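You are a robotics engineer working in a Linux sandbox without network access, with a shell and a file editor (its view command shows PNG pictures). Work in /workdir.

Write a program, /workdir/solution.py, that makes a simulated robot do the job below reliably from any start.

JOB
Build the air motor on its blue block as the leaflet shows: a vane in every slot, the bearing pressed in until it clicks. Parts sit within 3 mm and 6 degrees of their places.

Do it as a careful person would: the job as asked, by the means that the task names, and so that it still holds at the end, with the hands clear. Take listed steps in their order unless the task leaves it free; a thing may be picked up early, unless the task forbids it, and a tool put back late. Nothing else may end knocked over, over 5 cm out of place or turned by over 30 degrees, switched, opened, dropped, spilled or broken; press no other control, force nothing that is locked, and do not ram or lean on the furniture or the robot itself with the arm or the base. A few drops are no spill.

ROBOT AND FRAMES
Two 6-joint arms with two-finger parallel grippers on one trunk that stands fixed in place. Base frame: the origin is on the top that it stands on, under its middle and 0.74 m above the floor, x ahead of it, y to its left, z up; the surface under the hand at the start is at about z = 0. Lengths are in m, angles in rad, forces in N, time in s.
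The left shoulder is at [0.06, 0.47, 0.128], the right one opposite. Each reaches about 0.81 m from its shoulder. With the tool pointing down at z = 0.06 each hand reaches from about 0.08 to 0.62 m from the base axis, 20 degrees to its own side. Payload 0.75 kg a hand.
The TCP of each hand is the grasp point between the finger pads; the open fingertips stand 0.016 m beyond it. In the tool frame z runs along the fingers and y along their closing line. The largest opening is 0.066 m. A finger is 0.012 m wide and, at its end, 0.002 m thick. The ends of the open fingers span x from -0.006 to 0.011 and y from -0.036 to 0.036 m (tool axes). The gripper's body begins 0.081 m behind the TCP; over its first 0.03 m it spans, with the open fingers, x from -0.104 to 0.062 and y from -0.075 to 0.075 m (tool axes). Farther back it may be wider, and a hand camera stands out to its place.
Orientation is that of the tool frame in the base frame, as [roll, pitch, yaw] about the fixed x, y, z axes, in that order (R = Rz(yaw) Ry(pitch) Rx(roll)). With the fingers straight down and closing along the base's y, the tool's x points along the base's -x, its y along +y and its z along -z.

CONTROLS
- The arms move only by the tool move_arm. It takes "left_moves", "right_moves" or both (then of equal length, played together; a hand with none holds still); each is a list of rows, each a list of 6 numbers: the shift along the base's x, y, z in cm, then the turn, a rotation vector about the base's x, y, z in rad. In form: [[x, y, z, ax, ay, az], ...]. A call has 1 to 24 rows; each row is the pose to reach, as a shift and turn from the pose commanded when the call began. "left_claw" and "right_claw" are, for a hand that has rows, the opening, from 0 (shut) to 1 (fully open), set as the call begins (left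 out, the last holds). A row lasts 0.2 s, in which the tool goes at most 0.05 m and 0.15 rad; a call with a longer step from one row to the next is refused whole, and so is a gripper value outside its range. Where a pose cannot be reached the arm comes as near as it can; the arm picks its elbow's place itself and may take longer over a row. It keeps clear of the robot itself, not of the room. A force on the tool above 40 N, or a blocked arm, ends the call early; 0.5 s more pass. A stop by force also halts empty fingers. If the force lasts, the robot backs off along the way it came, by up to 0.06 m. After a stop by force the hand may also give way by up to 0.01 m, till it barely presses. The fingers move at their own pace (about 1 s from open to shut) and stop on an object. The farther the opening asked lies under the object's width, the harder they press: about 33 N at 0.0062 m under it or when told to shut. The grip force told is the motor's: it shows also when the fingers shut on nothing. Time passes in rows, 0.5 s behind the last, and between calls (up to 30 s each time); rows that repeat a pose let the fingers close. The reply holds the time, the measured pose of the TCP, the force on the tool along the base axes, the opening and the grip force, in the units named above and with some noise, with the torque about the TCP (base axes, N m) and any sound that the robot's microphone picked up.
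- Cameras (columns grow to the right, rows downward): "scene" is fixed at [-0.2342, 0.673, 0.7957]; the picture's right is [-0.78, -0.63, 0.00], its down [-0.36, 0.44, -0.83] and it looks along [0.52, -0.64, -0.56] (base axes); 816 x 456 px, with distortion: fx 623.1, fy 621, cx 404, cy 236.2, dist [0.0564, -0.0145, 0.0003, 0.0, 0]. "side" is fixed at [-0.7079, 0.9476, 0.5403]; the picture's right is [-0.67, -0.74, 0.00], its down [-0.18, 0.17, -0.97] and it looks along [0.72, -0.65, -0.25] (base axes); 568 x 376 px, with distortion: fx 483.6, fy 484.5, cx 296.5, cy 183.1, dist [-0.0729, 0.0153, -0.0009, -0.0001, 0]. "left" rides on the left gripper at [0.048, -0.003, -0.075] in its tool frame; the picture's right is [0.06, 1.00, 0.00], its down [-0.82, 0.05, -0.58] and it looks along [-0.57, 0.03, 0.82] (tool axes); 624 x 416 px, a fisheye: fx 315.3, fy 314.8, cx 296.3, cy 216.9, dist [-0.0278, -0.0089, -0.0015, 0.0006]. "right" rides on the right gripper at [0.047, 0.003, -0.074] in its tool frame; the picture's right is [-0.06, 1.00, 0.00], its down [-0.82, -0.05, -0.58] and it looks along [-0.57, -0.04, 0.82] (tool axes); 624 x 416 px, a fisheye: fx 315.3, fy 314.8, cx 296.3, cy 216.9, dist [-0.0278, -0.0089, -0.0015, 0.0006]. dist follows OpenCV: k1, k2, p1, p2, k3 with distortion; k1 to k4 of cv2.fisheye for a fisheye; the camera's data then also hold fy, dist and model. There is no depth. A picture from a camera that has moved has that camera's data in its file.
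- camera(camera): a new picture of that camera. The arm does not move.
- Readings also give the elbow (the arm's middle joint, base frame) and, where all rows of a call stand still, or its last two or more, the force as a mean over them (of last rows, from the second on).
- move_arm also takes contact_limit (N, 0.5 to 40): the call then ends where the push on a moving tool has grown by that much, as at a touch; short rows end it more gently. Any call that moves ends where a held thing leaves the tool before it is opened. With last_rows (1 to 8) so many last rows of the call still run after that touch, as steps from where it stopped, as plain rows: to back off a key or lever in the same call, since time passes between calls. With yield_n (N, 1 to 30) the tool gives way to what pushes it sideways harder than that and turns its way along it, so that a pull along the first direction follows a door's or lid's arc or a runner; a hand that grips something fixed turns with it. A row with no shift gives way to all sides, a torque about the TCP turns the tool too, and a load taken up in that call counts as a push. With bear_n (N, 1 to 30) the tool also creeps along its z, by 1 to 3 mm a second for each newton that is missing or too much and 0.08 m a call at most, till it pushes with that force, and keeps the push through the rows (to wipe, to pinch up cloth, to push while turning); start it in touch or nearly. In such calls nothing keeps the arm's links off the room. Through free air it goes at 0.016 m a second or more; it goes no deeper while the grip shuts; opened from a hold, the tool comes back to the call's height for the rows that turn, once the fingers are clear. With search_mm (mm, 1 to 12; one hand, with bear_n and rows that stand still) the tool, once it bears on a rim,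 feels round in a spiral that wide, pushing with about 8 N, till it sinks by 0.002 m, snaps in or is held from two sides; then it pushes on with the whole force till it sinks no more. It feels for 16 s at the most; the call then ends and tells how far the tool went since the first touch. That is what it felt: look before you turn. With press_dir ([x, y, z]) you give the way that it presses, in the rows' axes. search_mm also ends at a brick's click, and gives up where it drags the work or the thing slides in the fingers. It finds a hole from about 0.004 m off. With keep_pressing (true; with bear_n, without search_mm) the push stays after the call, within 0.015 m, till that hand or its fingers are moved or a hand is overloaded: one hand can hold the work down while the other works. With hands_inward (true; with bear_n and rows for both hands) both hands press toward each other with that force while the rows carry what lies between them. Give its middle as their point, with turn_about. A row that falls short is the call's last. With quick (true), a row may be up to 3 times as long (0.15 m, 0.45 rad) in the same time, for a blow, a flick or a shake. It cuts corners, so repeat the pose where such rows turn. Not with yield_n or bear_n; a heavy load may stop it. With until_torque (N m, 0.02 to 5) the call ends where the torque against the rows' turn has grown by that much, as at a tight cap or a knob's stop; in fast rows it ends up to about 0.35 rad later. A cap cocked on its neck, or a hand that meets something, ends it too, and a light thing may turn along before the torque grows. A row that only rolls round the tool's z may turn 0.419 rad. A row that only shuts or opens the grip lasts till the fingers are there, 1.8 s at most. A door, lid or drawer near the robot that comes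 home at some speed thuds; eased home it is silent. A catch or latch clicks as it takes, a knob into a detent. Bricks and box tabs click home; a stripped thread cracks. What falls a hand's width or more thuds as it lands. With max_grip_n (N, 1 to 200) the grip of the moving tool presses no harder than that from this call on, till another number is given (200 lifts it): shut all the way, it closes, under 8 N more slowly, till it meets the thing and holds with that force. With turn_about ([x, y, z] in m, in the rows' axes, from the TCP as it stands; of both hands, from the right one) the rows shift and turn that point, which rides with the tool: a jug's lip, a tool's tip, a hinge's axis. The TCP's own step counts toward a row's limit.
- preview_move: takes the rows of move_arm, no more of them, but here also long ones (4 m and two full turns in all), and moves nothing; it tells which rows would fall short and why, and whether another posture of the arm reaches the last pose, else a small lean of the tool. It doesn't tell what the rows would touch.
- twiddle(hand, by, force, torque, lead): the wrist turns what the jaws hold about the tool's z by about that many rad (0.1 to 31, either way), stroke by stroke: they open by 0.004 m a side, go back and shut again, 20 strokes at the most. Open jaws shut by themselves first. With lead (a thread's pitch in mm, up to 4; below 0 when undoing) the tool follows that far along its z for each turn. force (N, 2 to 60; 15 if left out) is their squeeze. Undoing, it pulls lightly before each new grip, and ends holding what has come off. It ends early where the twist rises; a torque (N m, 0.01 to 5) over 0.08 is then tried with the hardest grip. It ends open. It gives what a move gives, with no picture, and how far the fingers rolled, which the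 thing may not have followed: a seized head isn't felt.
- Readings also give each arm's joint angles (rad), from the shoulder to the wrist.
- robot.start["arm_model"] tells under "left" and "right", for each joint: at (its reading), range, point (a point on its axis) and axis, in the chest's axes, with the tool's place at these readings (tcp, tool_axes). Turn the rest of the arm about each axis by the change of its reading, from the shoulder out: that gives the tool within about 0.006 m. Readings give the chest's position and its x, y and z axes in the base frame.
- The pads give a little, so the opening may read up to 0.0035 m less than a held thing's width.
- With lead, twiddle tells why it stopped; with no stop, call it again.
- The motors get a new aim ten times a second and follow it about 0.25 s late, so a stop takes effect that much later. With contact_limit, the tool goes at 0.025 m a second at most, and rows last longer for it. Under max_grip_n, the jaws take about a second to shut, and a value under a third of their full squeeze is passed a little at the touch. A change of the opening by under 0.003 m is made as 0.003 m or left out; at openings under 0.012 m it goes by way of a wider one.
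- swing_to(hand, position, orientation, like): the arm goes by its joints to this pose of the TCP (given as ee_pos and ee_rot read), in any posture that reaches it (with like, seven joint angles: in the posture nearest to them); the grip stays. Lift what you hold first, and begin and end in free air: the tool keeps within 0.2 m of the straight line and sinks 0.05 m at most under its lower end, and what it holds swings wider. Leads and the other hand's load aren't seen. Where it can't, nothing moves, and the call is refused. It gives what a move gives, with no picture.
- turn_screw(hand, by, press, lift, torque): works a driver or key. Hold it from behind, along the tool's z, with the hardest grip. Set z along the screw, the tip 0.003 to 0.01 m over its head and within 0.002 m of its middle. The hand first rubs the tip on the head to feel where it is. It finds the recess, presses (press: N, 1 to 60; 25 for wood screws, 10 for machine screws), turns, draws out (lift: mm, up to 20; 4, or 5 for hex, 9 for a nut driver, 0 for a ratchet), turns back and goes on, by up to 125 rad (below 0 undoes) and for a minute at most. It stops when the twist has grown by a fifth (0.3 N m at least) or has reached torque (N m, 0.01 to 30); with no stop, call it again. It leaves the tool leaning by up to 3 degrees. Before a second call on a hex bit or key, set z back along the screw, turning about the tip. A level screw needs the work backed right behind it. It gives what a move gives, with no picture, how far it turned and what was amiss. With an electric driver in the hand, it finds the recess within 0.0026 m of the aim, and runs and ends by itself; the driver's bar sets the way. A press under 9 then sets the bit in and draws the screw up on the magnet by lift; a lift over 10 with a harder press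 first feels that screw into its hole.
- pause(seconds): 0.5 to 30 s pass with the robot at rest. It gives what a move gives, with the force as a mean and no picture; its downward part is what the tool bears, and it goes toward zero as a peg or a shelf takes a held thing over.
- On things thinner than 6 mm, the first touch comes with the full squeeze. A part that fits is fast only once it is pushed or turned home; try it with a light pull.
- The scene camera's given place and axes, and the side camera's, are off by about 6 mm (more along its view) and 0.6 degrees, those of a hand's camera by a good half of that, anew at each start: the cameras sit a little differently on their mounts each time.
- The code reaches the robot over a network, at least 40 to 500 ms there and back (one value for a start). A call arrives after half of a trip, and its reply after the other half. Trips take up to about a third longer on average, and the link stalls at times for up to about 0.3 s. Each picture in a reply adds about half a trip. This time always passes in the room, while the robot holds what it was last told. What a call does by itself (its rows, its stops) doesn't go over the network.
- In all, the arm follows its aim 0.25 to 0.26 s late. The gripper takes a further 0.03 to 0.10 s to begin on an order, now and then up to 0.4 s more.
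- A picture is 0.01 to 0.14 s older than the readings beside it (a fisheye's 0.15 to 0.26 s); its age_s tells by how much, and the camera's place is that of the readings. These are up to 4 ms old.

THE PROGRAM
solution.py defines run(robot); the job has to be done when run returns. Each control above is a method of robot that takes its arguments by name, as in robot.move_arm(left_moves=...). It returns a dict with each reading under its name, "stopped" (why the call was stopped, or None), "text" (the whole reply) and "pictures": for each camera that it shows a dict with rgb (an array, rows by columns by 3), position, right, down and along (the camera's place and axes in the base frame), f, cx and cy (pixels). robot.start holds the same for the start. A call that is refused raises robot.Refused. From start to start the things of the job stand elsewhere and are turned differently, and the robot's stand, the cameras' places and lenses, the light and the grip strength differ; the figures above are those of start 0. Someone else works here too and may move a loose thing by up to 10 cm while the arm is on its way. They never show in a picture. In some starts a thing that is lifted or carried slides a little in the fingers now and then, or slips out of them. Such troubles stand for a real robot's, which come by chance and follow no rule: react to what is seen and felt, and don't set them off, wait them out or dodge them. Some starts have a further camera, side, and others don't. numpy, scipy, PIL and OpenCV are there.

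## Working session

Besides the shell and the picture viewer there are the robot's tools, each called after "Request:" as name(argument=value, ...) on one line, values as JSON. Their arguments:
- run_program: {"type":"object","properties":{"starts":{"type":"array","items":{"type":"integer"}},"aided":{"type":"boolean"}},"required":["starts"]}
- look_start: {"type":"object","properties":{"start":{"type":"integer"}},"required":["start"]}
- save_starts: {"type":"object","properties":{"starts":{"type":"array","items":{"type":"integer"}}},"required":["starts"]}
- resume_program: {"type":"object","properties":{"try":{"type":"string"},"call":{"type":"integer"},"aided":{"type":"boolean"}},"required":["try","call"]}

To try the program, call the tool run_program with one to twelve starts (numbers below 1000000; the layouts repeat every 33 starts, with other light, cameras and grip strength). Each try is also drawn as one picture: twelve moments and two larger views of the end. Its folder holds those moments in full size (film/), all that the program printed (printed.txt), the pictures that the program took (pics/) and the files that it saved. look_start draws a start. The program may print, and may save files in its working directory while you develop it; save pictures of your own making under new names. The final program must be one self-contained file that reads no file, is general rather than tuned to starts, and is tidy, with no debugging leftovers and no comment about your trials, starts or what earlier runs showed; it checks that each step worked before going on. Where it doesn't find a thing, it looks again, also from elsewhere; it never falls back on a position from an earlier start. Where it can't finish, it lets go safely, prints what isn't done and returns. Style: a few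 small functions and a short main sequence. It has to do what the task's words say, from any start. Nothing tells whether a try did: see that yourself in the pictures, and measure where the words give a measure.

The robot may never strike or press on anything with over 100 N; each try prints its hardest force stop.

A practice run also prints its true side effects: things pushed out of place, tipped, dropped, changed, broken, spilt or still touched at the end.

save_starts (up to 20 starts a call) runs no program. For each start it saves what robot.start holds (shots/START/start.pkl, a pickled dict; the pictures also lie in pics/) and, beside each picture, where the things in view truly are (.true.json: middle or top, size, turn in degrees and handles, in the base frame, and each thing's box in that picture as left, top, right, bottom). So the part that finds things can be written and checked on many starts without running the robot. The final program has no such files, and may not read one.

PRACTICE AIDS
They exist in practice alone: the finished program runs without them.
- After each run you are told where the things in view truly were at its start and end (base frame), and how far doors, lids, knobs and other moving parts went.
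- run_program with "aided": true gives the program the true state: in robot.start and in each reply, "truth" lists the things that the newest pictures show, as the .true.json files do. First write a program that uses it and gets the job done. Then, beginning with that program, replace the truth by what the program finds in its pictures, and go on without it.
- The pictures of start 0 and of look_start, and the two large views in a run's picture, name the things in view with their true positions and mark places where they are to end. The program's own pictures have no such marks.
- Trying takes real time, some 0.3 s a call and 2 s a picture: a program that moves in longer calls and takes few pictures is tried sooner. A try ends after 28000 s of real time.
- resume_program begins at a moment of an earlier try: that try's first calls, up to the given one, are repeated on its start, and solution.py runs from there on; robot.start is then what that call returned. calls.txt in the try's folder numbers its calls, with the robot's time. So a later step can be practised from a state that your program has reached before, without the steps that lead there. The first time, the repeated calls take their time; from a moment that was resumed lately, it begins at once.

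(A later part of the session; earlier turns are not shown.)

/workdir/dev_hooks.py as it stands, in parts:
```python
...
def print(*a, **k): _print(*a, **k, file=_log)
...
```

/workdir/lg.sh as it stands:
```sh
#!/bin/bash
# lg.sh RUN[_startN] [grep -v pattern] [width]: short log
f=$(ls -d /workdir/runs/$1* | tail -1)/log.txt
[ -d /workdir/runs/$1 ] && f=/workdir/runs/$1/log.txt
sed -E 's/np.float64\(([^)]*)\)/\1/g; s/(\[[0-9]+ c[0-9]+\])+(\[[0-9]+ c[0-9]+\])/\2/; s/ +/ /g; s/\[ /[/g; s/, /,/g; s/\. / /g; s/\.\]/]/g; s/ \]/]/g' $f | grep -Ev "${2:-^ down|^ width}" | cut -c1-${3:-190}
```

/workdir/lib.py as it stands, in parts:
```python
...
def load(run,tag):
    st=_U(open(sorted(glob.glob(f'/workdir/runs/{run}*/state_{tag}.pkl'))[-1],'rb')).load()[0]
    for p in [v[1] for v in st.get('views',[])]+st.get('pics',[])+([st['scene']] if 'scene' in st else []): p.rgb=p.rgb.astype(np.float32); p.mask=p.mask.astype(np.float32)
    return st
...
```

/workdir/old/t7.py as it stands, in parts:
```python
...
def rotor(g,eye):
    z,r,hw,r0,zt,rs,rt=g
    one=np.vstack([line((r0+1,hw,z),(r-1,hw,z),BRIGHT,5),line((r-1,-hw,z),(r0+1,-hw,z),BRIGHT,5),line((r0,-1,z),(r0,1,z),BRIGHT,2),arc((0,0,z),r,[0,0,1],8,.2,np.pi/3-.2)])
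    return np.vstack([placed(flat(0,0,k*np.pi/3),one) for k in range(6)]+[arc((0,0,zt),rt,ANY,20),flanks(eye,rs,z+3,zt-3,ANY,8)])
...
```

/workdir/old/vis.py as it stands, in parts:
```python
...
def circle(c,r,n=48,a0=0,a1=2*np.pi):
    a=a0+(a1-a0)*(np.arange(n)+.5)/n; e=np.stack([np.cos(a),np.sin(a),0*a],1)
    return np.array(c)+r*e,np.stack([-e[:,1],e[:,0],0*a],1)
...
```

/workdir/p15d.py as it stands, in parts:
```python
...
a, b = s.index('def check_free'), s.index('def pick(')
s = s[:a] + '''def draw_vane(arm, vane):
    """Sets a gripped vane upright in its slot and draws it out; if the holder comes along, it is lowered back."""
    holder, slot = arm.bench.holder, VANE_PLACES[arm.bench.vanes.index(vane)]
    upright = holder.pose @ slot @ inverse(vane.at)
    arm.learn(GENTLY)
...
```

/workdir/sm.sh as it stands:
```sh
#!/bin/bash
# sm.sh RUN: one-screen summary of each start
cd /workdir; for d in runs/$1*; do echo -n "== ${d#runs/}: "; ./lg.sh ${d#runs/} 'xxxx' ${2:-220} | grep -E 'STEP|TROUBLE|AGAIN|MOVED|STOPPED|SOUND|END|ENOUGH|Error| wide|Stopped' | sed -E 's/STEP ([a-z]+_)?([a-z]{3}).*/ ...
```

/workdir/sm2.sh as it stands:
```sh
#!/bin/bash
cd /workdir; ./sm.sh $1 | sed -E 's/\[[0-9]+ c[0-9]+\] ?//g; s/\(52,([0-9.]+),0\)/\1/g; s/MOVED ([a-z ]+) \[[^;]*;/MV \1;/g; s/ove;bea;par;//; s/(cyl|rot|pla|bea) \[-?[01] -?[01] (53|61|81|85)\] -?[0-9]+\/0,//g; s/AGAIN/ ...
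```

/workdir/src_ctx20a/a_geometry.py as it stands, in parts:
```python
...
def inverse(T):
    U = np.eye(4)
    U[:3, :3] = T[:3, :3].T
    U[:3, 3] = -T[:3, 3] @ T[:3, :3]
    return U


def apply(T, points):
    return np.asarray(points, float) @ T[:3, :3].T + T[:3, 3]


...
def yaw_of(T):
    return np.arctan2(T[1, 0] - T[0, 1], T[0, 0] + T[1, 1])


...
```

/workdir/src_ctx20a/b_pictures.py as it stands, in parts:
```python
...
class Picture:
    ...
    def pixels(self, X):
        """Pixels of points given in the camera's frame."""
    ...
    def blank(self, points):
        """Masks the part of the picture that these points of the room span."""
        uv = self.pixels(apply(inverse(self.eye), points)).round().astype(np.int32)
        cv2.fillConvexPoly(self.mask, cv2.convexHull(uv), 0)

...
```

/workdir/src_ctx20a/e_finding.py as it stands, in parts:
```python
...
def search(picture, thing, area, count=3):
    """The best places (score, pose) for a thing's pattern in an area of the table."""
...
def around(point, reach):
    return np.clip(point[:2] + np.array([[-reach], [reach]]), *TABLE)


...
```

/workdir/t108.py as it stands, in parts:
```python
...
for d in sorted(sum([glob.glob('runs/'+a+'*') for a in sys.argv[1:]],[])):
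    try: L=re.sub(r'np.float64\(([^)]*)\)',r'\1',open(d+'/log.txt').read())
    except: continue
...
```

```bash
cd /workdir; cp final_v19a.py solution.py; ./sm2.sh 091 420; for s in 313 327 331 336; do echo == $s; ./lg.sh 091_start$s '^ width|^ lower|^ peek|^ guess' 170 | awk '/STEP set_rotor/,/STEP square/' | sed -E 's/\[[0-9]+ c([0-9]+)\]/c\1/' | head -$([ $s = 327 ] && echo 100 || echo 22); done
```

```text
== 091_start313: pin;cyl;pin;rot;rot;van;van;van;van;van; A;van;van;pla;bea;bea;snap;END 705 2244 [pin [0 24 48] -91/1,[14.0,14.4,15.2,15.3,15.7,17.0]];
== 091_start325: pin;cyl;pin;rot;rot;van;van;van;van;van;van;van;pla;bea;bea;snap;END 613 1907 [pin [0 25 48] -121/0,[13.9,14.0,14.0,14.4,14.8,16.1]];
== 091_start326: pin;cyl;pin;w;rot;w;rot;van;w;van;w;van;van;van;van;van;pla;w;bea;bea;snap;END 634 2044 [pin [0 25 48] -119/1,[13.5,13.6,14.1,14.6,15.3,16.5]];
== 091_start327: pin;A;cyl;pin;w;STOPPED;rot;SLIP;!arm met something on its way;!rotor cannot be found;!rotor cannot be found;!rotor cannot be found;Stopped;END 632 1717 [pin [-1 25 48] -89/0,[]];
== 091_start328: pin;w;cyl; A;pin;rot;w;rot;van;van;van;van;van;van;van;pla;bea;bea;snap;END 739 2151 [pin [1 25 48] 122/0,[14.1,14.9,15.1,15.2,15.6,16.4]];
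== 091_start329: pin;cyl;pin;rot;rot;van;van;van;van;van;van;van;pla;bea;bea;snap;END 642 1946 [pin [0 24 48] 149/0,[13.9,14.0,14.0,14.8,14.8,15.3]];
== 091_start330: pin;cyl; A;pin;rot;rot;van;van;van;van;van;van;van;pla;bea;bea;snap;END 661 2001 [pin [0 24 48] 58/0,[13.0,13.4,13.6,14.3,14.4,16.0]];
== 091_start331: pin;cyl;MV motor cylinder;w;!cylinder cannot be seen;pin;w;rot;rot;van;van;van;van;van;van;van;pla;bea;A;bea;snap;END 656 2119 [pin [0 24 48] -121/0,[13.6,14.1,14.2,14.3,14.9,15.1]];
== 091_start332: pin;cyl;pin;rot;rot;van;van;van;van;van;van;van;pla;bea;w;bea;snap;END 624 1906 [pin [0 24 48] -180/1,[13.6,14.0,14.1,14.3,15.0,15.2]];
== 091_start333: pin;cyl;pin;rot;rot;van;van;van;van;van;van;van;pla;bea;bea;snap;END 639 1913 [pin [0 25 48] -149/0,[13.6,13.9,14.1,14.3,14.4,16.1]];
== 091_start334: pin;cyl;pin;rot;w; A;rot;van;van;van;A;van;van;van;van;pla;bea;bea;snap;END 724 2194 [pin [0 25 48] -58/0,[13.2,13.6,13.9,13.9,15.6,16.1]];
== 091_start336: pin;w;cyl;w;pin;rot;w;A;SLIP;thud;!arm met something on its way;rot;van;van;van;van;van;van;van;pla;bea;bea;snap;END 743 2116 [pin [0 25 48] 58/0,[13.6,14.1,14.6,14.9,15.5,15.5]];
== 313
STEP set_rotor
c239 spot rotor True 126 94 [0.09 0.25] true-off [0 -1] 119
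 relay rotor [] -0.42 []
plan rotor left 1.28 lean 0.15 [-0.91 0.5 1.34 -0.04 1.19 0.15] [-1.13 0.21 1.72 0.08 1.12 -0.67]
c242 settle rotor [-0.9 1.9 7.3 4.7 5.7] [(126,106)]
c244 settle rotor [0.5 -0.7 -0 0.5 1.1] [(126,103)]
c247 round [0.73 0.15 -0.02 2.15 1.53] [(117,83)]
c250 guesses rotor [0.74,0.72,0.72,0.18,0.72,0.72,0.17,0.2]
 held 88 68 [0.14 -0.58 0.46 11.47 4.74] true [-1 1 -1] tilt 1
c252 guesses rotor [0.85,0.76,0.76,0.16,0.76,0.76,-0.0,0.25]
c254 settle rotor [-0.4 0 7.9 2.5 -7.7] [(48,48),(0,0),(66,51),(88,72)]
c256 settle rotor [0.1 -0.6 -0 2.3 0.9] [(48,48),(0,0),(66,62),(88,68)]
c258 lower rotor 49.0 [0.2 0.6 -0.6 3 3.1] -0.4 [(51,51),(0,0),(65,56),(88,65)] true [-1 1 -3] tilt 0
c260 lower rotor 40.0 [0.2 0.6 0 3.5 2] -0.7 [(50,50),(0,0),(65,52),(68,43)] true [-1 1 -4] tilt 0
c262 lower rotor 28.0 [-0.3 0.9 -0.2 4.3 0.5] -1.4 [(51,51),(0,0),(66,53),(64,39)] true [-0 1 -4] tilt 0
c264 lower rotor 19.0 [-0.9 0.1 0.1 3.9 7.9] -0.2 [(50,49),(0,0),(69,54),(62,36)] true [-1 2 -4] tilt 0
c266 lower rotor 13.0 [-0.5 0.3 -1.5 3.3 -1.1] -2.1 [(49,49),(0,0),(67,51),(60,36)] true [-1 1 -3] tilt 0
c268 lower rotor 8.0 [-0.2 0.5 1.2 4.1 -5.8] -0.5 [(49,49),(0,0),(66,53),(58,36)] true [-1 1 -4] tilt 0
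c270 lower rotor 2.0 [-0.5 0.2 0.2 3.5 -0.6] 2.7 [(50,50),(0,0),(66,47),(56,32)] true [-1 1 -3] tilt 0
c272 lower rotor -3.0 [-0.5 -1.1 5.2 9.8 -1.4] 13.3 [(65,63),(0,0),(66,48),(56,27)] true [-2 1 -3] tilt 1
c278 placed rotor [0.06 0.49 0.4 0.22 1.4] [(71,71),(13,3),(106,90),(93,91)] ['cyl [0 0 53] 0/0','pin [0 24 48] -91/1','rot [0 0 61] 0/0',[]]
CHECKPOINT s7 call 278
== 327
STEP set_rotor
c263 spot rotor True 125 96 [-0.22 0.53] true-off [-3 1] 60
 relay rotor [] -0.48 []
plan rotor left 1.22 lean 0.15 [-0.85 0.42 1.48 -0.03 1.08 0.21] [-1.33 0.2 1.75 0.1 1.06 -0.64]
c266 settle rotor [-0.3 0.8 8.8 5 6.1] [(126,104)]
c268 settle rotor [0.1 -0.2 -0.1 4.8 3.2] [(125,93)]
c271 round [-0.27 0.62 -0.52 1.51 -4.32] [(116,82)]
c274 guesses rotor [0.74,0.68,0.69,0.14,0.68,0.67,0.01,0.06]
 held 90 76 [0.29 -0.34 0.02 4.78 1.89] true [2 -0 -1] tilt 1
STOPPED stopped in row 4 (left hand): the held thing left the tool; the commanded pose is now the measured one
TROUBLE set_rotor the arm met something on its way
 truth [('block',[180,68,17],0),('cylinder',[180,68,53],0),('pin',[204,63,48],0),('rotor',[448,130,20],90),('vane',[218,-163,28],0),('vane',[198,-193,28],0),('vane',[178,
 spot rotor False 0 0 [0 0] true-off [-61 -36] 66
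 spot rotor False 0 0 [0 0] true-off [-61 -36] 66
 spot rotor False 0 0 [0 0] true-off [-61 -36] 66
CHECKPOINT views318 call 318
seek rotor [(36,37),(31,465),(31,322),(31,25),(30,256)]
 spot rotor False 0 0 [0 0] true-off [-19 -31] 88
 spot rotor False 0 0 [0 0] true-off [-450 -117] 66
 spot rotor False 0 0 [0 0] true-off [-312 -78] 81
 spot rotor False 0 0 [0 0] true-off [-21 13] 88
seek lying rotor [(61,280),(60,327),(60,307),(58,257),(56,255)]
 spot lying rotor False 0 0 [0 0] true-off [-254 -118] -114
 spot lying rotor False 0 0 [0 0] true-off [-316 -86] 161
 spot lying rotor False 0 0 [0 0] true-off [-306 -18] -53
 spot lying rotor False 0 0 [0 0] true-off [-236 -102] 126
CHECKPOINT views368 call 368
seek rotor [(30,464),(30,323),(29,226),(29,322),(29,475)]
 spot rotor False 0 0 [0 0] true-off [-449 -117] 66
 spot rotor False 0 0 [0 0] true-off [-311 -86] 88
 spot rotor False 0 0 [0 0] true-off [-222 -43] 111
 spot rotor False 0 0 [0 0] true-off [-450 -152] 66
seek lying rotor [(61,327),(61,223),(55,324),(54,218),(53,259)]
 spot lying rotor False 0 0 [0 0] true-off [-316 -86] 161
 spot lying rotor False 0 0 [0 0] true-off [-220 -38] -28
 spot lying rotor False 0 0 [0 0] true-off [-234 -110] 135
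 spot lying rotor False 0 0 [0 0] true-off [-304 -14] -45
TROUBLE set_rotor the rotor cannot be found
 truth [('block',[180,68,17],0),('cylinder',[180,68,53],0),('pin',[204,63,48],0),('rotor',[448,130,20],90),('vane',[218,-163,28],0),('vane',[198,-193,28],0),('vane',[178,
 spot rotor False 0 0 [0 0] true-off [-61 -36] 66
 spot rotor False 0 0 [0 0] true-off [-61 -36] 66
 spot rotor False 0 0 [0 0] true-off [-61 -36] 66
CHECKPOINT views435 call 435
seek rotor [(35,37),(32,27),(32,254),(32,322),(31,465)]
 spot rotor False 0 0 [0 0] true-off [-19 -31] 88
 spot rotor False 0 0 [0 0] true-off [-24 11] 88
 spot rotor False 0 0 [0 0] true-off [-235 -95] 96
 spot rotor False 0 0 [0 0] true-off [-312 -78] 74
seek lying rotor [(60,282),(59,325),(59,307),(57,257),(55,324)]
 spot lying rotor False 0 0 [0 0] true-off [-256 -118] -114
 spot lying rotor False 0 0 [0 0] true-off [-314 -82] 161
 spot lying rotor False 0 0 [0 0] true-off [-306 -18] -53
 spot lying rotor False 0 0 [0 0] true-off [-236 -102] 126
CHECKPOINT views484 call 484
seek rotor [(33,464),(30,475),(29,226),(28,322),(27,230)]
 spot rotor False 0 0 [0 0] true-off [-449 -115] 66
 spot rotor False 0 0 [0 0] true-off [-450 -152] 66
 spot rotor False 0 0 [0 0] true-off [-222 -45] 111
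 spot rotor False 0 0 [0 0] true-off [-311 -84] 88
seek lying rotor [(61,223),(60,327),(56,259),(56,329),(54,218)]
 spot lying rotor False 0 0 [0 0] true-off [-220 -38] -28
 spot lying rotor False 0 0 [0 0] true-off [-316 -84] 161
 spot lying rotor False 0 0 [0 0] true-off [-234 -110] 135
 spot lying rotor False 0 0 [0 0] true-off [-304 -14] -45
TROUBLE set_rotor the rotor cannot be found
 truth [('block',[180,68,17],0),('cylinder',[180,68,53],0),('pin',[204,63,48],0),('rotor',[448,130,20],90),('vane',[218,-163,28],0),('vane',[198,-193,28],0),('vane',[178,
 spot rotor False 0 0 [0 0] true-off [-61 -36] 66
 spot rotor False 0 0 [0 0] true-off [-61 -36] 66
 spot rotor False 0 0 [0 0] true-off [-61 -36] 66
CHECKPOINT views552 call 552
seek rotor [(33,37),(32,262),(31,321),(31,257),(31,465)]
 spot rotor False 0 0 [0 0] true-off [-19 -31] 88
 spot rotor False 0 0 [0 0] true-off [-241 -102] 103
 spot rotor False 0 0 [0 0] true-off [-312 -75] 81
 spot rotor False 0 0 [0 0] true-off [-450 -117] 66
seek lying rotor [(62,282),(60,325),(59,307),(56,257),(55,324)]
 spot lying rotor False 0 0 [0 0] true-off [-256 -118] -114
 spot lying rotor False 0 0 [0 0] true-off [-314 -84] 161
 spot lying rotor False 0 0 [0 0] true-off [-306 -18] -53
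 spot lying rotor False 0 0 [0 0] true-off [-236 -102] 126
CHECKPOINT views601 call 601
seek rotor [(31,465),(30,475),(30,506),(29,323),(29,226)]
 spot rotor False 0 0 [0 0] true-off [-450 -115] 66
 spot rotor False 0 0 [0 0] true-off [-450 -152] 66
 spot rotor False 0 0 [0 0] true-off [-479 -164] 81
 spot rotor False 0 0 [0 0] true-off [-311 -86] 88
seek lying rotor [(61,327),(61,223),(56,259),(55,329),(55,218)]
 spot lying rotor False 0 0 [0 0] true-off [-316 -84] 161
 spot lying rotor False 0 0 [0 0] true-off [-220 -38] -28
 spot lying rotor False 0 0 [0 0] true-off [-234 -110] 135
 spot lying rotor False 0 0 [0 0] true-off [-298 -24] -28
TROUBLE set_rotor the rotor cannot be found
 truth [('block',[180,68,17],0),('cylinder',[180,68,53],0),('pin',[204,63,48],0),('rotor',[448,130,20],90),('vane',[218,-163,28],0),('vane',[198,-193,28],0),('vane',[178,
Stopped,as the rotor cannot be found Not done: set rotor,square rotor,set vane,set vane,set vane,set vane,set vane,set vane,check vanes,set plate,set bearing,press bearin
END 632 1717 cam 395 move 1196 cpu 98 ['cyl [0 0 53] 0/0','pin [-1 25 48] -89/0',[]]
== 331
STEP set_rotor
c268 spot lying rotor True 68 59 [-0.25 0.23] true-off [1 1] -90
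plan rotor left 3.37 lean 0.8 [-1.67 0.14 2.36 1.03 0.94 -2.33] [-1.02 0.36 1.73 -0.92 1.15 -1.25]
c272 settle lying rotor [-12.9 -2.8 0.2 8.3 -9.6] [(65,48)]
c274 settle lying rotor [0.5 0.4 -0.3 2 2.3] [(61,48)]
c277 round [-0.11 -0.76 -0.51 2.13 -1.83] [(61,46)]
 stand [1.23 1.49 0.45 9.34 -2.43] [-2.0,0.8,-11.0] 0.0114 true [0 -0 -0] tilt 72
 stand [0.66 0.64 0.53 0.9 -2.94] [-4.2,10.7,-6.3] 0.0114 true [1 -0 1] tilt 49
 stand [-1.93 0.47 -0.37 7.14 5.01] [-7.6,9.6,-4.1] 0.0114 true [-0 -1 -2] tilt 26
 stand [-2.99 -0.64 0.71 3.44 3.58] [-9.5,9.6,-0.3] 0.0114 true [1 -0 -1] tilt 5
c284 guesses rotor [0.44,0.56,0.55,0.47,0.56,0.62,0.55,0.39,0.2,0.26,0.2,0.29,0.2,0.24,0.25,0.2,0.22,0.25,0.16,0.2,0.55,0.27,0.38,0.29,0.32,0.17,0.21,0.17,0.12,0.18
c284 held 49 42 [-3.03 0.61 -3.35 76.31 654.74] true [-1 -0 1] tilt 4
c286 guesses rotor [0.88,0.76,0.58,0.32,0.38,0.76,-0.09,-0.06]
c288 settle rotor [0.1 0.8 4.1 6 3.6] [(22,18),(13,10),(41,17),(49,44)]
c290 lower rotor 49.0 [0.1 -0.5 -0.7 0.4 1.1] 0.3 [(24,23),(13,9),(39,19),(49,40)] true [-0 0 -0] tilt 1
c292 lower rotor 40.0 [0.7 -0.2 0.3 2.8 1.2] -0.2 [(29,28),(13,10),(39,18),(35,30)] true [-0 -0 -0] tilt 1
c294 lower rotor 28.0 [-0 -1.3 0.6 1.3 -0.4] -0.5 [(37,37),(13,8),(37,19),(34,31)] true [-0 0 -0] tilt 1
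c296 lower rotor 19.0 [0.1 -0.5 -0.5 0.7 -0.2] 0.2 [(46,46),(13,10),(38,23),(34,30)] true [0 0 -0] tilt 1
c298 lower rotor 13.0 [-0.4 0 0.7 2.3 0.9] 0.2 [(48,47),(13,9),(52,35),(34,30)] true [-0 -0 -1] tilt 1
c300 lower rotor 8.0 [-0 0.2 0.6 1.9 -1.3] 0.0 [(48,48),(13,7),(57,45),(34,26)] true [-1 0 -0] tilt 1
c302 lower rotor 2.0 [-0.1 0.2 -1.8 3.6 2.8] -0.7 [(50,50),(13,9),(61,47),(34,26)] true [0 0 -1] tilt 1
c304 lower rotor -3.0 [0.7 0.2 2.6 4.1 -1.1] 1.6 [(52,52),(13,9),(61,45),(34,30)] true [0 1 -0] tilt 1
== 336
STEP set_rotor
c275 spot lying rotor True 66 53 [0.21 -0.24] true-off [4 1] -90
 swing [-0 -0 -0 0 0.7]
plan rotor left 1.1 lean 1.47 [-0.87 0.44 1.63 0.04 1.17 -0.31] [-0.8 0.38 1.73 -0.02 1.09 -0.91]
c278 settle lying rotor [-9.1 0.4 -2 2.2 3] [(55,45)]
c280 settle lying rotor [0.1 0.4 0.2 1.9 -4.1] [(52,40)]
c283 round [-1.17 1.36 -0.08 4.1 -2.79] [(51,37)]
c290 spot lying rotor True 68 48 [-0.71 0.54] true-off [3 1] -90
plan rotor left 3.68 lean 0.9 [-0.63 0.65 1.41 -0.37 1.6 2.46] [-1.18 0.62 1.35 -0.94 1.05 -1.5]
c294 settle lying rotor [-10.1 1.4 -1.3 21 11.8] [(68,48)]
c296 settle lying rotor [-0.7 -0.1 -0.6 4 -0.6] [(60,41)]
c299 round [-0.19 0.92 -0.03 4.97 -0.2] [(64,42)]
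 stand [0.95 -0.11 -3.11 16.49 6.48] [10.6,-10.4,-2.3] 0.0113 true [-4 -1 1] tilt 74
 stand [-0.4 -0.7 -1.34 10.71 3.84] [10.0,-12.6,-4.8] 0.0113 true [-5 -0 0] tilt 50
 stand [-2.6 -0.7 -1.38 10.23 -5.28] [5.3,-13.2,-6.0] 0.0113 true [-6 1 -2] tilt 27
 stand [-2.64 -0.91 2.2 10.42 -8.39] [0.7,-1.9,1.2] 0.0113 true [-6 3 -3] tilt 4
c306 guesses rotor [0.45,0.42,0.37,0.33,0.36,0.36,0.35,0.2,0.25,0.17,0.17,0.21,0.17,0.08,0.07,0.12,0.13,0.25,0.13,0.2,0.38,0.19,0.34,0.35,0.21,0.53,0.5,0.52,0.5,0.6
c306 held 48 31 [-5.09 -0.17 -0.09 58.43 737.11] true [-4 2 -2] tilt 4
c310 guesses rotor [0.8,0.71,0.45,0.34,0.4,0.7,0.09,-0.07]
c312 wide [('block',27,0),('pin',0,0),('cylinder',28,12),('rotor',48,11)][128 c312] -> [-2.16 -3.62 0.01] [(29,26),(0,0),(26,15),(48,11)]
c312 AGAIN
STOPPED stopped in row 16 (left hand): the held thing left the tool; the commanded pose is now the measured one
```

```bash
cd /workdir && ./lg.sh 091_start336 '^ width|^ lower|^ guess' 210 | awk '/AGAIN/,/STEP square/' | sed -E 's/\[[0-9]+ c([0-9]+)\]/c\1/' | grep -v -E " lower|guesses" | head -20; ./lg.sh 091_start336 '^ width' 200 | grep -E "peek rotor"; cat src/b_pictures.py | sed -n 1,75p; cat > t113.py <<'E'
from lib import *
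st=load('091_start327','views318'); b=st['bench']
P=np.array([.448,.130,.02]); ims=[]
for p,pic in st['views']:
    uv=pic.pixels(apply(inverse(pic.eye),[P]))[0]
    print(p[:2], uv, np.abs(p-P)[:2].max()<.27)
    if 0<uv[0]<624 and 0<uv[1]<416 and np.abs(p-P)[:2].max()<.27:
        for o in b.things:
            if o.known and o.parent is None and o not in b.stack[:-2]: pic.blank(o.points)
        im=(pic.rgb*(.5+.5*pic.mask[...,None]))[...,::-1].astype(np.uint8).copy(); cv2.circle(im,tuple(uv.astype(int)),25,(0,255,0),1); ims.append(im)
while len(ims)%2: ims.append(ims[0]*0)
cv2.imwrite('v/a.png',np.vstack([np.hstack(ims[k:k+2]) for k in range(0,len(ims),2)]))
E
python3 t113.py
```

```text
c312 AGAIN
STOPPED stopped in row 16 (left hand): the held thing left the tool; the commanded pose is now the measured one
SOUND heard: thud
TROUBLE set_rotor the arm met something on its way
 truth [('block',[136,-108,17],0),('cylinder',[136,-108,53],0),('pin',[129,-132,48],1),('rotor',[225,48,23],85),('vane',[297,-277,28],0),('vane',[306,-312,28],0),('vane',[316,-347,28],0),('vane',[325,-381,28],0
 spot rotor False 0 0 [0 0] true-off [-62 7] 99
 spot rotor False 0 0 [0 0] true-off [-62 7] 99
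 spot rotor False 0 0 [0 0] true-off [-62 7] 99
CHECKPOINT views359 call 359
seek rotor [(33,136),(31,218),(30,23),(30,12),(30,155)]
 spot rotor False 0 0 [0 0] true-off [-32 -132] 152
 spot rotor False 0 0 [0 0] true-off [-215 -34] 99
 spot rotor False 0 0 [0 0] true-off [-6 23] 152
 spot rotor False 0 0 [0 0] true-off [-105 -114] 144
seek lying rotor [(60,6),(59,6),(59,145),(57,10),(56,4)]
c378 spot lying rotor True 68 58 [-1.98 -1.47] true-off [4 -0] 91
plan rotor left 4.22 lean 0.9 [-0.97 0.86 1.03 -0.4 1.74 -0.81] [-1.2 0.63 1.31 -0.92 1.06 1.61]
c382 settle lying rotor [-8.3 2.1 0.5 6.8 12.5] [(68,49)]
c384 settle lying rotor [-0.1 0.4 -0.3 2.5 2.6] [(68,52)]
c387 round [1.27 1.57 -0.94 2.99 3.51] [(58,47)]
 peek rotor 47 37 [0.05 -0.05 0 2.11 9.06] true [-6 -0 -2] tilt 0
 peek rotor 99 77 [-0.35 0.09 -0.04 2.77 -0.72] true [-4 -1 -1] tilt 1
# ---------------------------------------------------------------- pictures

class Picture:
    def __init__(self, data):
        self.rgb = np.asarray(data['rgb']).astype(np.float32)
        self.eye = pose(data['position'])
        self.eye[:3, :3] = Rotation.from_matrix(np.array([data[k] for k in ('right', 'down', 'along')]).T).as_matrix()
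        self.focal = np.array([data['f'], data.get('fy', data['f'])])
        self.middle = np.array([data['cx'], data['cy']])
        self.dist = np.append(data.get('dist', []), np.zeros(5))
        self.fisheye = data.get('model') == 'fisheye'
        self.mask = np.zeros(self.rgb.shape[:2], np.float32)
        self.mask[3:-3, 3:-3] = 1
        if self.fisheye:
            v, u = np.indices(self.mask.shape)
            self.mask[np.hypot(u - self.middle[0], v - self.middle[1]) > self.focal[0]] = 0

    def pixels(self, X):
        """Pixels of points given in the camera's frame."""
        k = self.dist
        if self.fisheye:
            r = np.hypot(X[..., 0], X[..., 1]) + 1e-12
            t = np.minimum(np.arctan2(r, X[..., 2]), 1.4)
            gain = t * np.polyval([k[3], k[2], k[1], k[0], 1], t * t) / r
            return X[..., :2] * gain[..., None] * self.focal + self.middle
        xy = np.clip(X[..., :2] / np.maximum(X[..., 2:], 1e-3), -1.2, 1.2)
        gain = np.polyval([k[4], k[1], k[0], 1], np.sum(xy * xy, -1))
        return xy * gain[..., None] * self.focal + self.middle

    def sample(self, image, uv):
        uv = uv.astype(np.float32)
        return cv2.remap(image, uv[..., 0], uv[..., 1], cv2.INTER_LINEAR, borderMode=cv2.BORDER_CONSTANT)

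    def cover(self, X):
        """Masks the picture from a finger's outline down to the lower edge."""
        uv = self.pixels(X)
        polygon = np.vstack([uv, [uv[-1, 0], 999], [uv[0, 0], 999]]).round().astype(np.int32)
        cv2.fillPoly(self.mask, [polygon], 0)
        cv2.polylines(self.mask, [polygon], False, 0, 5)

    def blank(self, points):
        """Masks the part of the picture that these points of the room span."""
        uv = self.pixels(apply(inverse(self.eye), points)).round().astype(np.int32)
        cv2.fillConvexPoly(self.mask, cv2.convexHull(uv), 0)

    def edges(self, outline, reach):
        """The strongest fitting edge within reach pixels across each point of an outline in the camera's frame."""
        uv = self.pixels(outline[:, :3])
        along = self.pixels(outline[:, :3] + 1e-4 * outline[:, 3:6]) - uv
        along /= np.linalg.norm(along, axis=-1, keepdims=True) + 1e-12
        normal = along[:, ::-1] * [-1, 1]
        steps = np.arange(-reach - 2.5, reach + 2.51, 0.5)
        grid = uv[:, None] + steps[:, None] * normal[:, None]
        profile = sum(self.sample(self.rgb, grid + k * along[:, None]) for k in (-1, 0, 1)) / 3
        kernel = np.arange(-2, 2.1, 0.5)
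        kernel = -kernel * np.exp(-kernel ** 2)
        fall = np.lib.stride_tricks.sliding_window_view(profile, 9, axis=1) @ (2 * kernel / np.abs(kernel).sum())
        free = self.sample(self.mask, grid[:, 4:-4]) > 0.99
        strength, steps = contrast(fall, outline[:, None, 6:]), steps[4:-4]
        a, b, c = strength[:, :-2], strength[:, 1:-1], strength[:, 2:]
        peaks = np.sqrt(np.maximum(b - 3, 0)) * (b >= a) * (b > c) * free[:, 1:-1]
        best = np.arange(len(uv)), np.argmax(peaks * np.exp(-0.5 * (steps[1:-1] / reach) ** 2), 1)
        a, b, c = a[best], b[best], c[best]
        offset = steps[best[1] + 1] + 0.25 * np.clip((a - c) / np.minimum(a - 2 * b + c, -1e-6), -1, 1)
        return uv + offset[:, None] * normal, normal, free[:, len(steps) // 2], np.minimum(peaks[best] ** 2 / 15, 1)


def contrast(fall, colours):
    """How far a colour falls: along the given weights, or in any way where these are zero."""
    grey = fall.mean(-1)
    anyway = np.sqrt(grey ** 2 + 2 * np.sum((fall - grey[..., None]) ** 2, -1))
    return np.where(np.any(colours != 0, -1), np.sum(fall * colours, -1), anyway)


def in_sight(points, eye, drums):
[ 0.22 -0.46] [589.12 235.82] False
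[ 0.37 -0.47] [620.74 153.66] False
[ 0.48 -0.33] [569.33 168.84] False
[ 0.28 -0.3 ] [445.55 318.67] False
[ 0.11 -0.31] [215.88 373.38] False
[ 0.07 -0.18] [ 99.71 306.41] False
[ 0.3  -0.14] [332.95 270.43] False
[ 0.14 -0.08] [144.4  269.35] False
[0.11 0.31] [456.37 278.  ] False
[0.26 0.29] [289.75 269.28] True
[0.36 0.18] [312.78 156.16] True
[0.3  0.05] [442.26  99.11] True
[0.14 0.17] [494.9  188.66] False
[-0.06  0.09] [622.62  49.49] False
```

View /workdir/v/a.png

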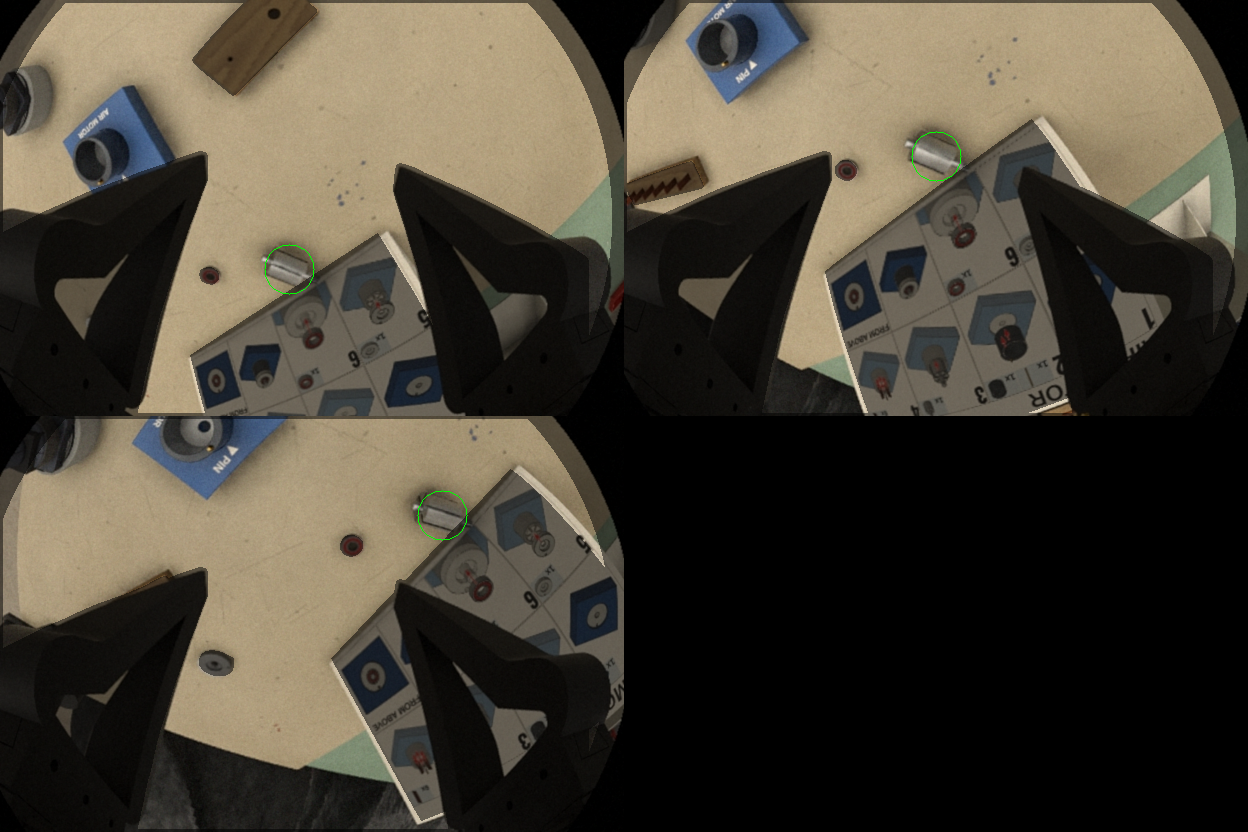

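```bash
cd /workdir && grep -n -A22 "def lying_rotor_outline" src/c_outlines.py; sed -n 75,130p src/b_pictures.py; grep camera runs/091_start327/calls.txt | awk '$1>274 && $1<330{printf "%s ",$1}'; cat > t114.py <<'E'
from lib import *
for tag in ('views318','views368'):
  st=load('091_start327',tag); b=st['bench']; f=b.rotor.fallen[0]
  P=np.array([.448,.130,.02])
  for p,pic in st['views']:
    if np.abs(p-P)[:2].max()<.27:
        for o in b.things:
            if o.known and o.parent is None and o not in b.stack[:-2]: pic.blank(o.points)
        print(p[:2], [(round(s,2), round(1e3*np.linalg.norm(at[:2,3]-P[:2])), round(np.degrees(yaw_of(at)))) for s,at in search(pic,f,around(p,.27),6)], [(round(s,2), round(1e3*np.linalg.norm(at[:2,3]-P[:2])), round(np.degrees(yaw_of(at)))) for s,at in search(pic,f,around(P,.03),1)])
E
python3 t114.py | sed 's/np.float64//g'
```

```text
97:def lying_rotor_outline(eye):
98-    near = bearing_of(eye)
99-    outline = np.vstack([flanks(eye, 19.8, 14, 54, ANY, 7), flanks(eye, 6, 60, 81, ANY, 9),
100-                         *[arc((0, 0, z), radius, ANY, n, near - 1.3, near + 1.3)
101-                           for z, radius, n in ((12.3, 19.7, 15), (55.8, 19.7, 15), (82.7, 5.2, 6))]])
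102-    return outline[in_sight(outline[:, :3], eye * MM, ROTOR_DRUMS)]
103-
104-
105-def lying_rotor_pattern():
106-    shaft = placed(flat(0.028, 0, 0), oblong(13.5, 5.5, 22, BLUE, 2.5))
107-    body = placed(flat(-0.0075, 0, 0), oblong(22, 17, 30, BLUE, 4))
108-    return [shaft[shaft[:, 0] > 0.015], body[(body[:, 0] < 0.014) | (np.abs(body[:, 1]) > 0.007)]]
109-
110-
111-def lying_cylinder_outline(eye):
112-    near = bearing_of(eye)
113-    ends = [arc((0, 0, z), 28.9, ANY, 24, near - 1.35, near + 1.35) for z in (0, 45) if (eye[2] - z) * (z - 1) < 0]
114-    faces = [arc((0, 0, z), 28.9, ANY, 24, near + 1.45, near + TURN - 1.45) for z in (0, 45) if (eye[2] - z) * (z - 1) >= 0]
115-    return np.vstack([flanks(eye, 29, 1, 44, ANY, 16), *ends, *faces])
116-
117-
118-def plate_outline(eye):
119-    return np.vstack([arc((0, 0, 11.6), 28.9, ANY, 50), arc((0, 0, 11.6), 14.5, -BRIGHT, 30),
def in_sight(points, eye, drums):
    """Which points an eye sees past upright drums (radius, low, high in mm)."""
    ray, clear = eye - points, np.ones(len(points), bool)
    for radius, low, high in (np.reshape(drums, (-1, 3)) + [-0.4, 0.4, -0.4]) * MM:
        enters, leaves = np.clip(np.sort((np.array([[low], [high]]) - points[:, 2]) / (ray[:, 2] + 1e-12), 0), 0, 1)
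        nearest = np.clip(-np.sum(points[:, :2] * ray[:, :2], 1) / (np.sum(ray[:, :2] ** 2, 1) + 1e-12), enters, leaves)
        clear &= (enters == leaves) | (np.linalg.norm(points[:, :2] + nearest[:, None] * ray[:, :2], axis=1) > radius)
    return clear


def visible_outlines(things, frames):
    """Each thing's outline in its own frame, without what the others hide of it."""
    outlines = []
    for thing, frame in zip(things, frames):
        outline = thing.outline(inverse(frame)[:3, 3] / MM)
        for other, back in zip(things, map(inverse, frames)):
            if other is not thing:
                points = apply(back @ frame, outline[:, :3])
                outline = outline[(points[:, 2] > other.deck * MM) & in_sight(points, back[:3, 3], other.drums)]
        outlines.append(outline)
    return outlines


def adjust(picture, things, frames, cov, reaches):
    """Fits x, with prior covariance cov, so that the things' outlines at frames(x) lie on the picture's edges.

    Each outline may also look a little thicker or thinner than it is.
    Returns x, its covariance, and for each thing how many outline points are in view, how many fit,
    and how clearly its level edges show, which are the ones that tell of a slide in the fingers.
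    """
    n, count = len(cov), len(things)
    root, z = np.linalg.cholesky(cov) @ np.eye(n, n + count), np.zeros(n + count)
    for reach in reaches:
        outlines = visible_outlines(things, frames(root @ z))
        owner = np.repeat(np.arange(count), [len(outline) for outline in outlines])
        found, normal, seen, strength = picture.edges(np.vstack(list(map(placed, frames(root @ z), outlines))), reach)

        def misses(y):
            points = np.vstack([apply(T, outline[:, :3]) for T, outline in zip(frames(root @ y), outlines)])
            return np.sum((picture.pixels(points) - found) * normal, 1) + 0.25 * y[n + owner]

        before = misses(z)
        J = np.stack([(misses(z + d) - before) / 1e-3 for d in 1e-3 * np.eye(len(z))], 1)
        step = np.zeros(len(z))
        for scale in reach / np.array([2, 3, 4, 4]):
            weight = (seen & (strength > 0)) / (1 + ((before + J @ step) / scale) ** 2) ** 2 / scale ** 2
            H = (J.T * weight) @ J + np.eye(len(z))
            step = -np.linalg.solve(H, (J.T * weight) @ before + z)
        z = z + step
    fits, level = seen & (strength > 0) & (np.abs(misses(z)) < 1), normal[:, 1] ** 2
    counts = [(int(seen[own].sum()), int(fits[own].sum()),
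               (fits * strength)[own] @ level[own] / (seen[own] @ level[own] + 4))
              for own in owner == np.arange(count)[:, None]]
    return root @ z, root @ np.linalg.inv(H) @ root.T, counts


276 282 284 286 289 291 293 295 297 299 301 303 308 310 312 314 316 318 321 324 326 328 [0.26 0.29] [((0.5), 335, 77), ((0.46), 298, -128), ((0.42), 305, -102), ((0.39), 319, -16), ((0.38), 14, -145), ((0.38), 268, 155)] [((0.38), 14, -145)]
[0.36 0.18] [((0.59), 257, 60), ((0.52), 234, -85), ((0.44), 220, -94), ((0.43), 325, 77), ((0.43), 14, -154), ((0.38), 286, -180)] [((0.43), 14, -154)]
[0.3  0.05] [((0.61), 280, -180), ((0.48), 324, -25), ((0.48), 243, -111), ((0.41), 251, 60), ((0.35), 3, -162), ((0.33), 225, -85)] [((0.35), 3, -162)]
[0.26 0.29] [((0.46), 225, -85), ((0.41), 254, 60), ((0.38), 236, -85), ((0.25), 234, 163), ((0.22), 133, 17), ((0.2), 147, -42)] [((0.08), 30, 163)]
[0.36 0.18] [((0.46), 2, 26), ((0.21), 205, 26), ((0.2), 161, 26), ((0.2), 31, 17), ((0.2), 231, 26), ((0.19), 140, 26)] [((0.46), 2, 26)]
[0.3  0.05] [((0.38), 3, -162), ((0.34), 230, 69), ((0.28), 250, -85), ((0.26), 221, -85), ((0.2), 269, 60), ((0.19), 60, 34)] [((0.38), 3, -162)]
```

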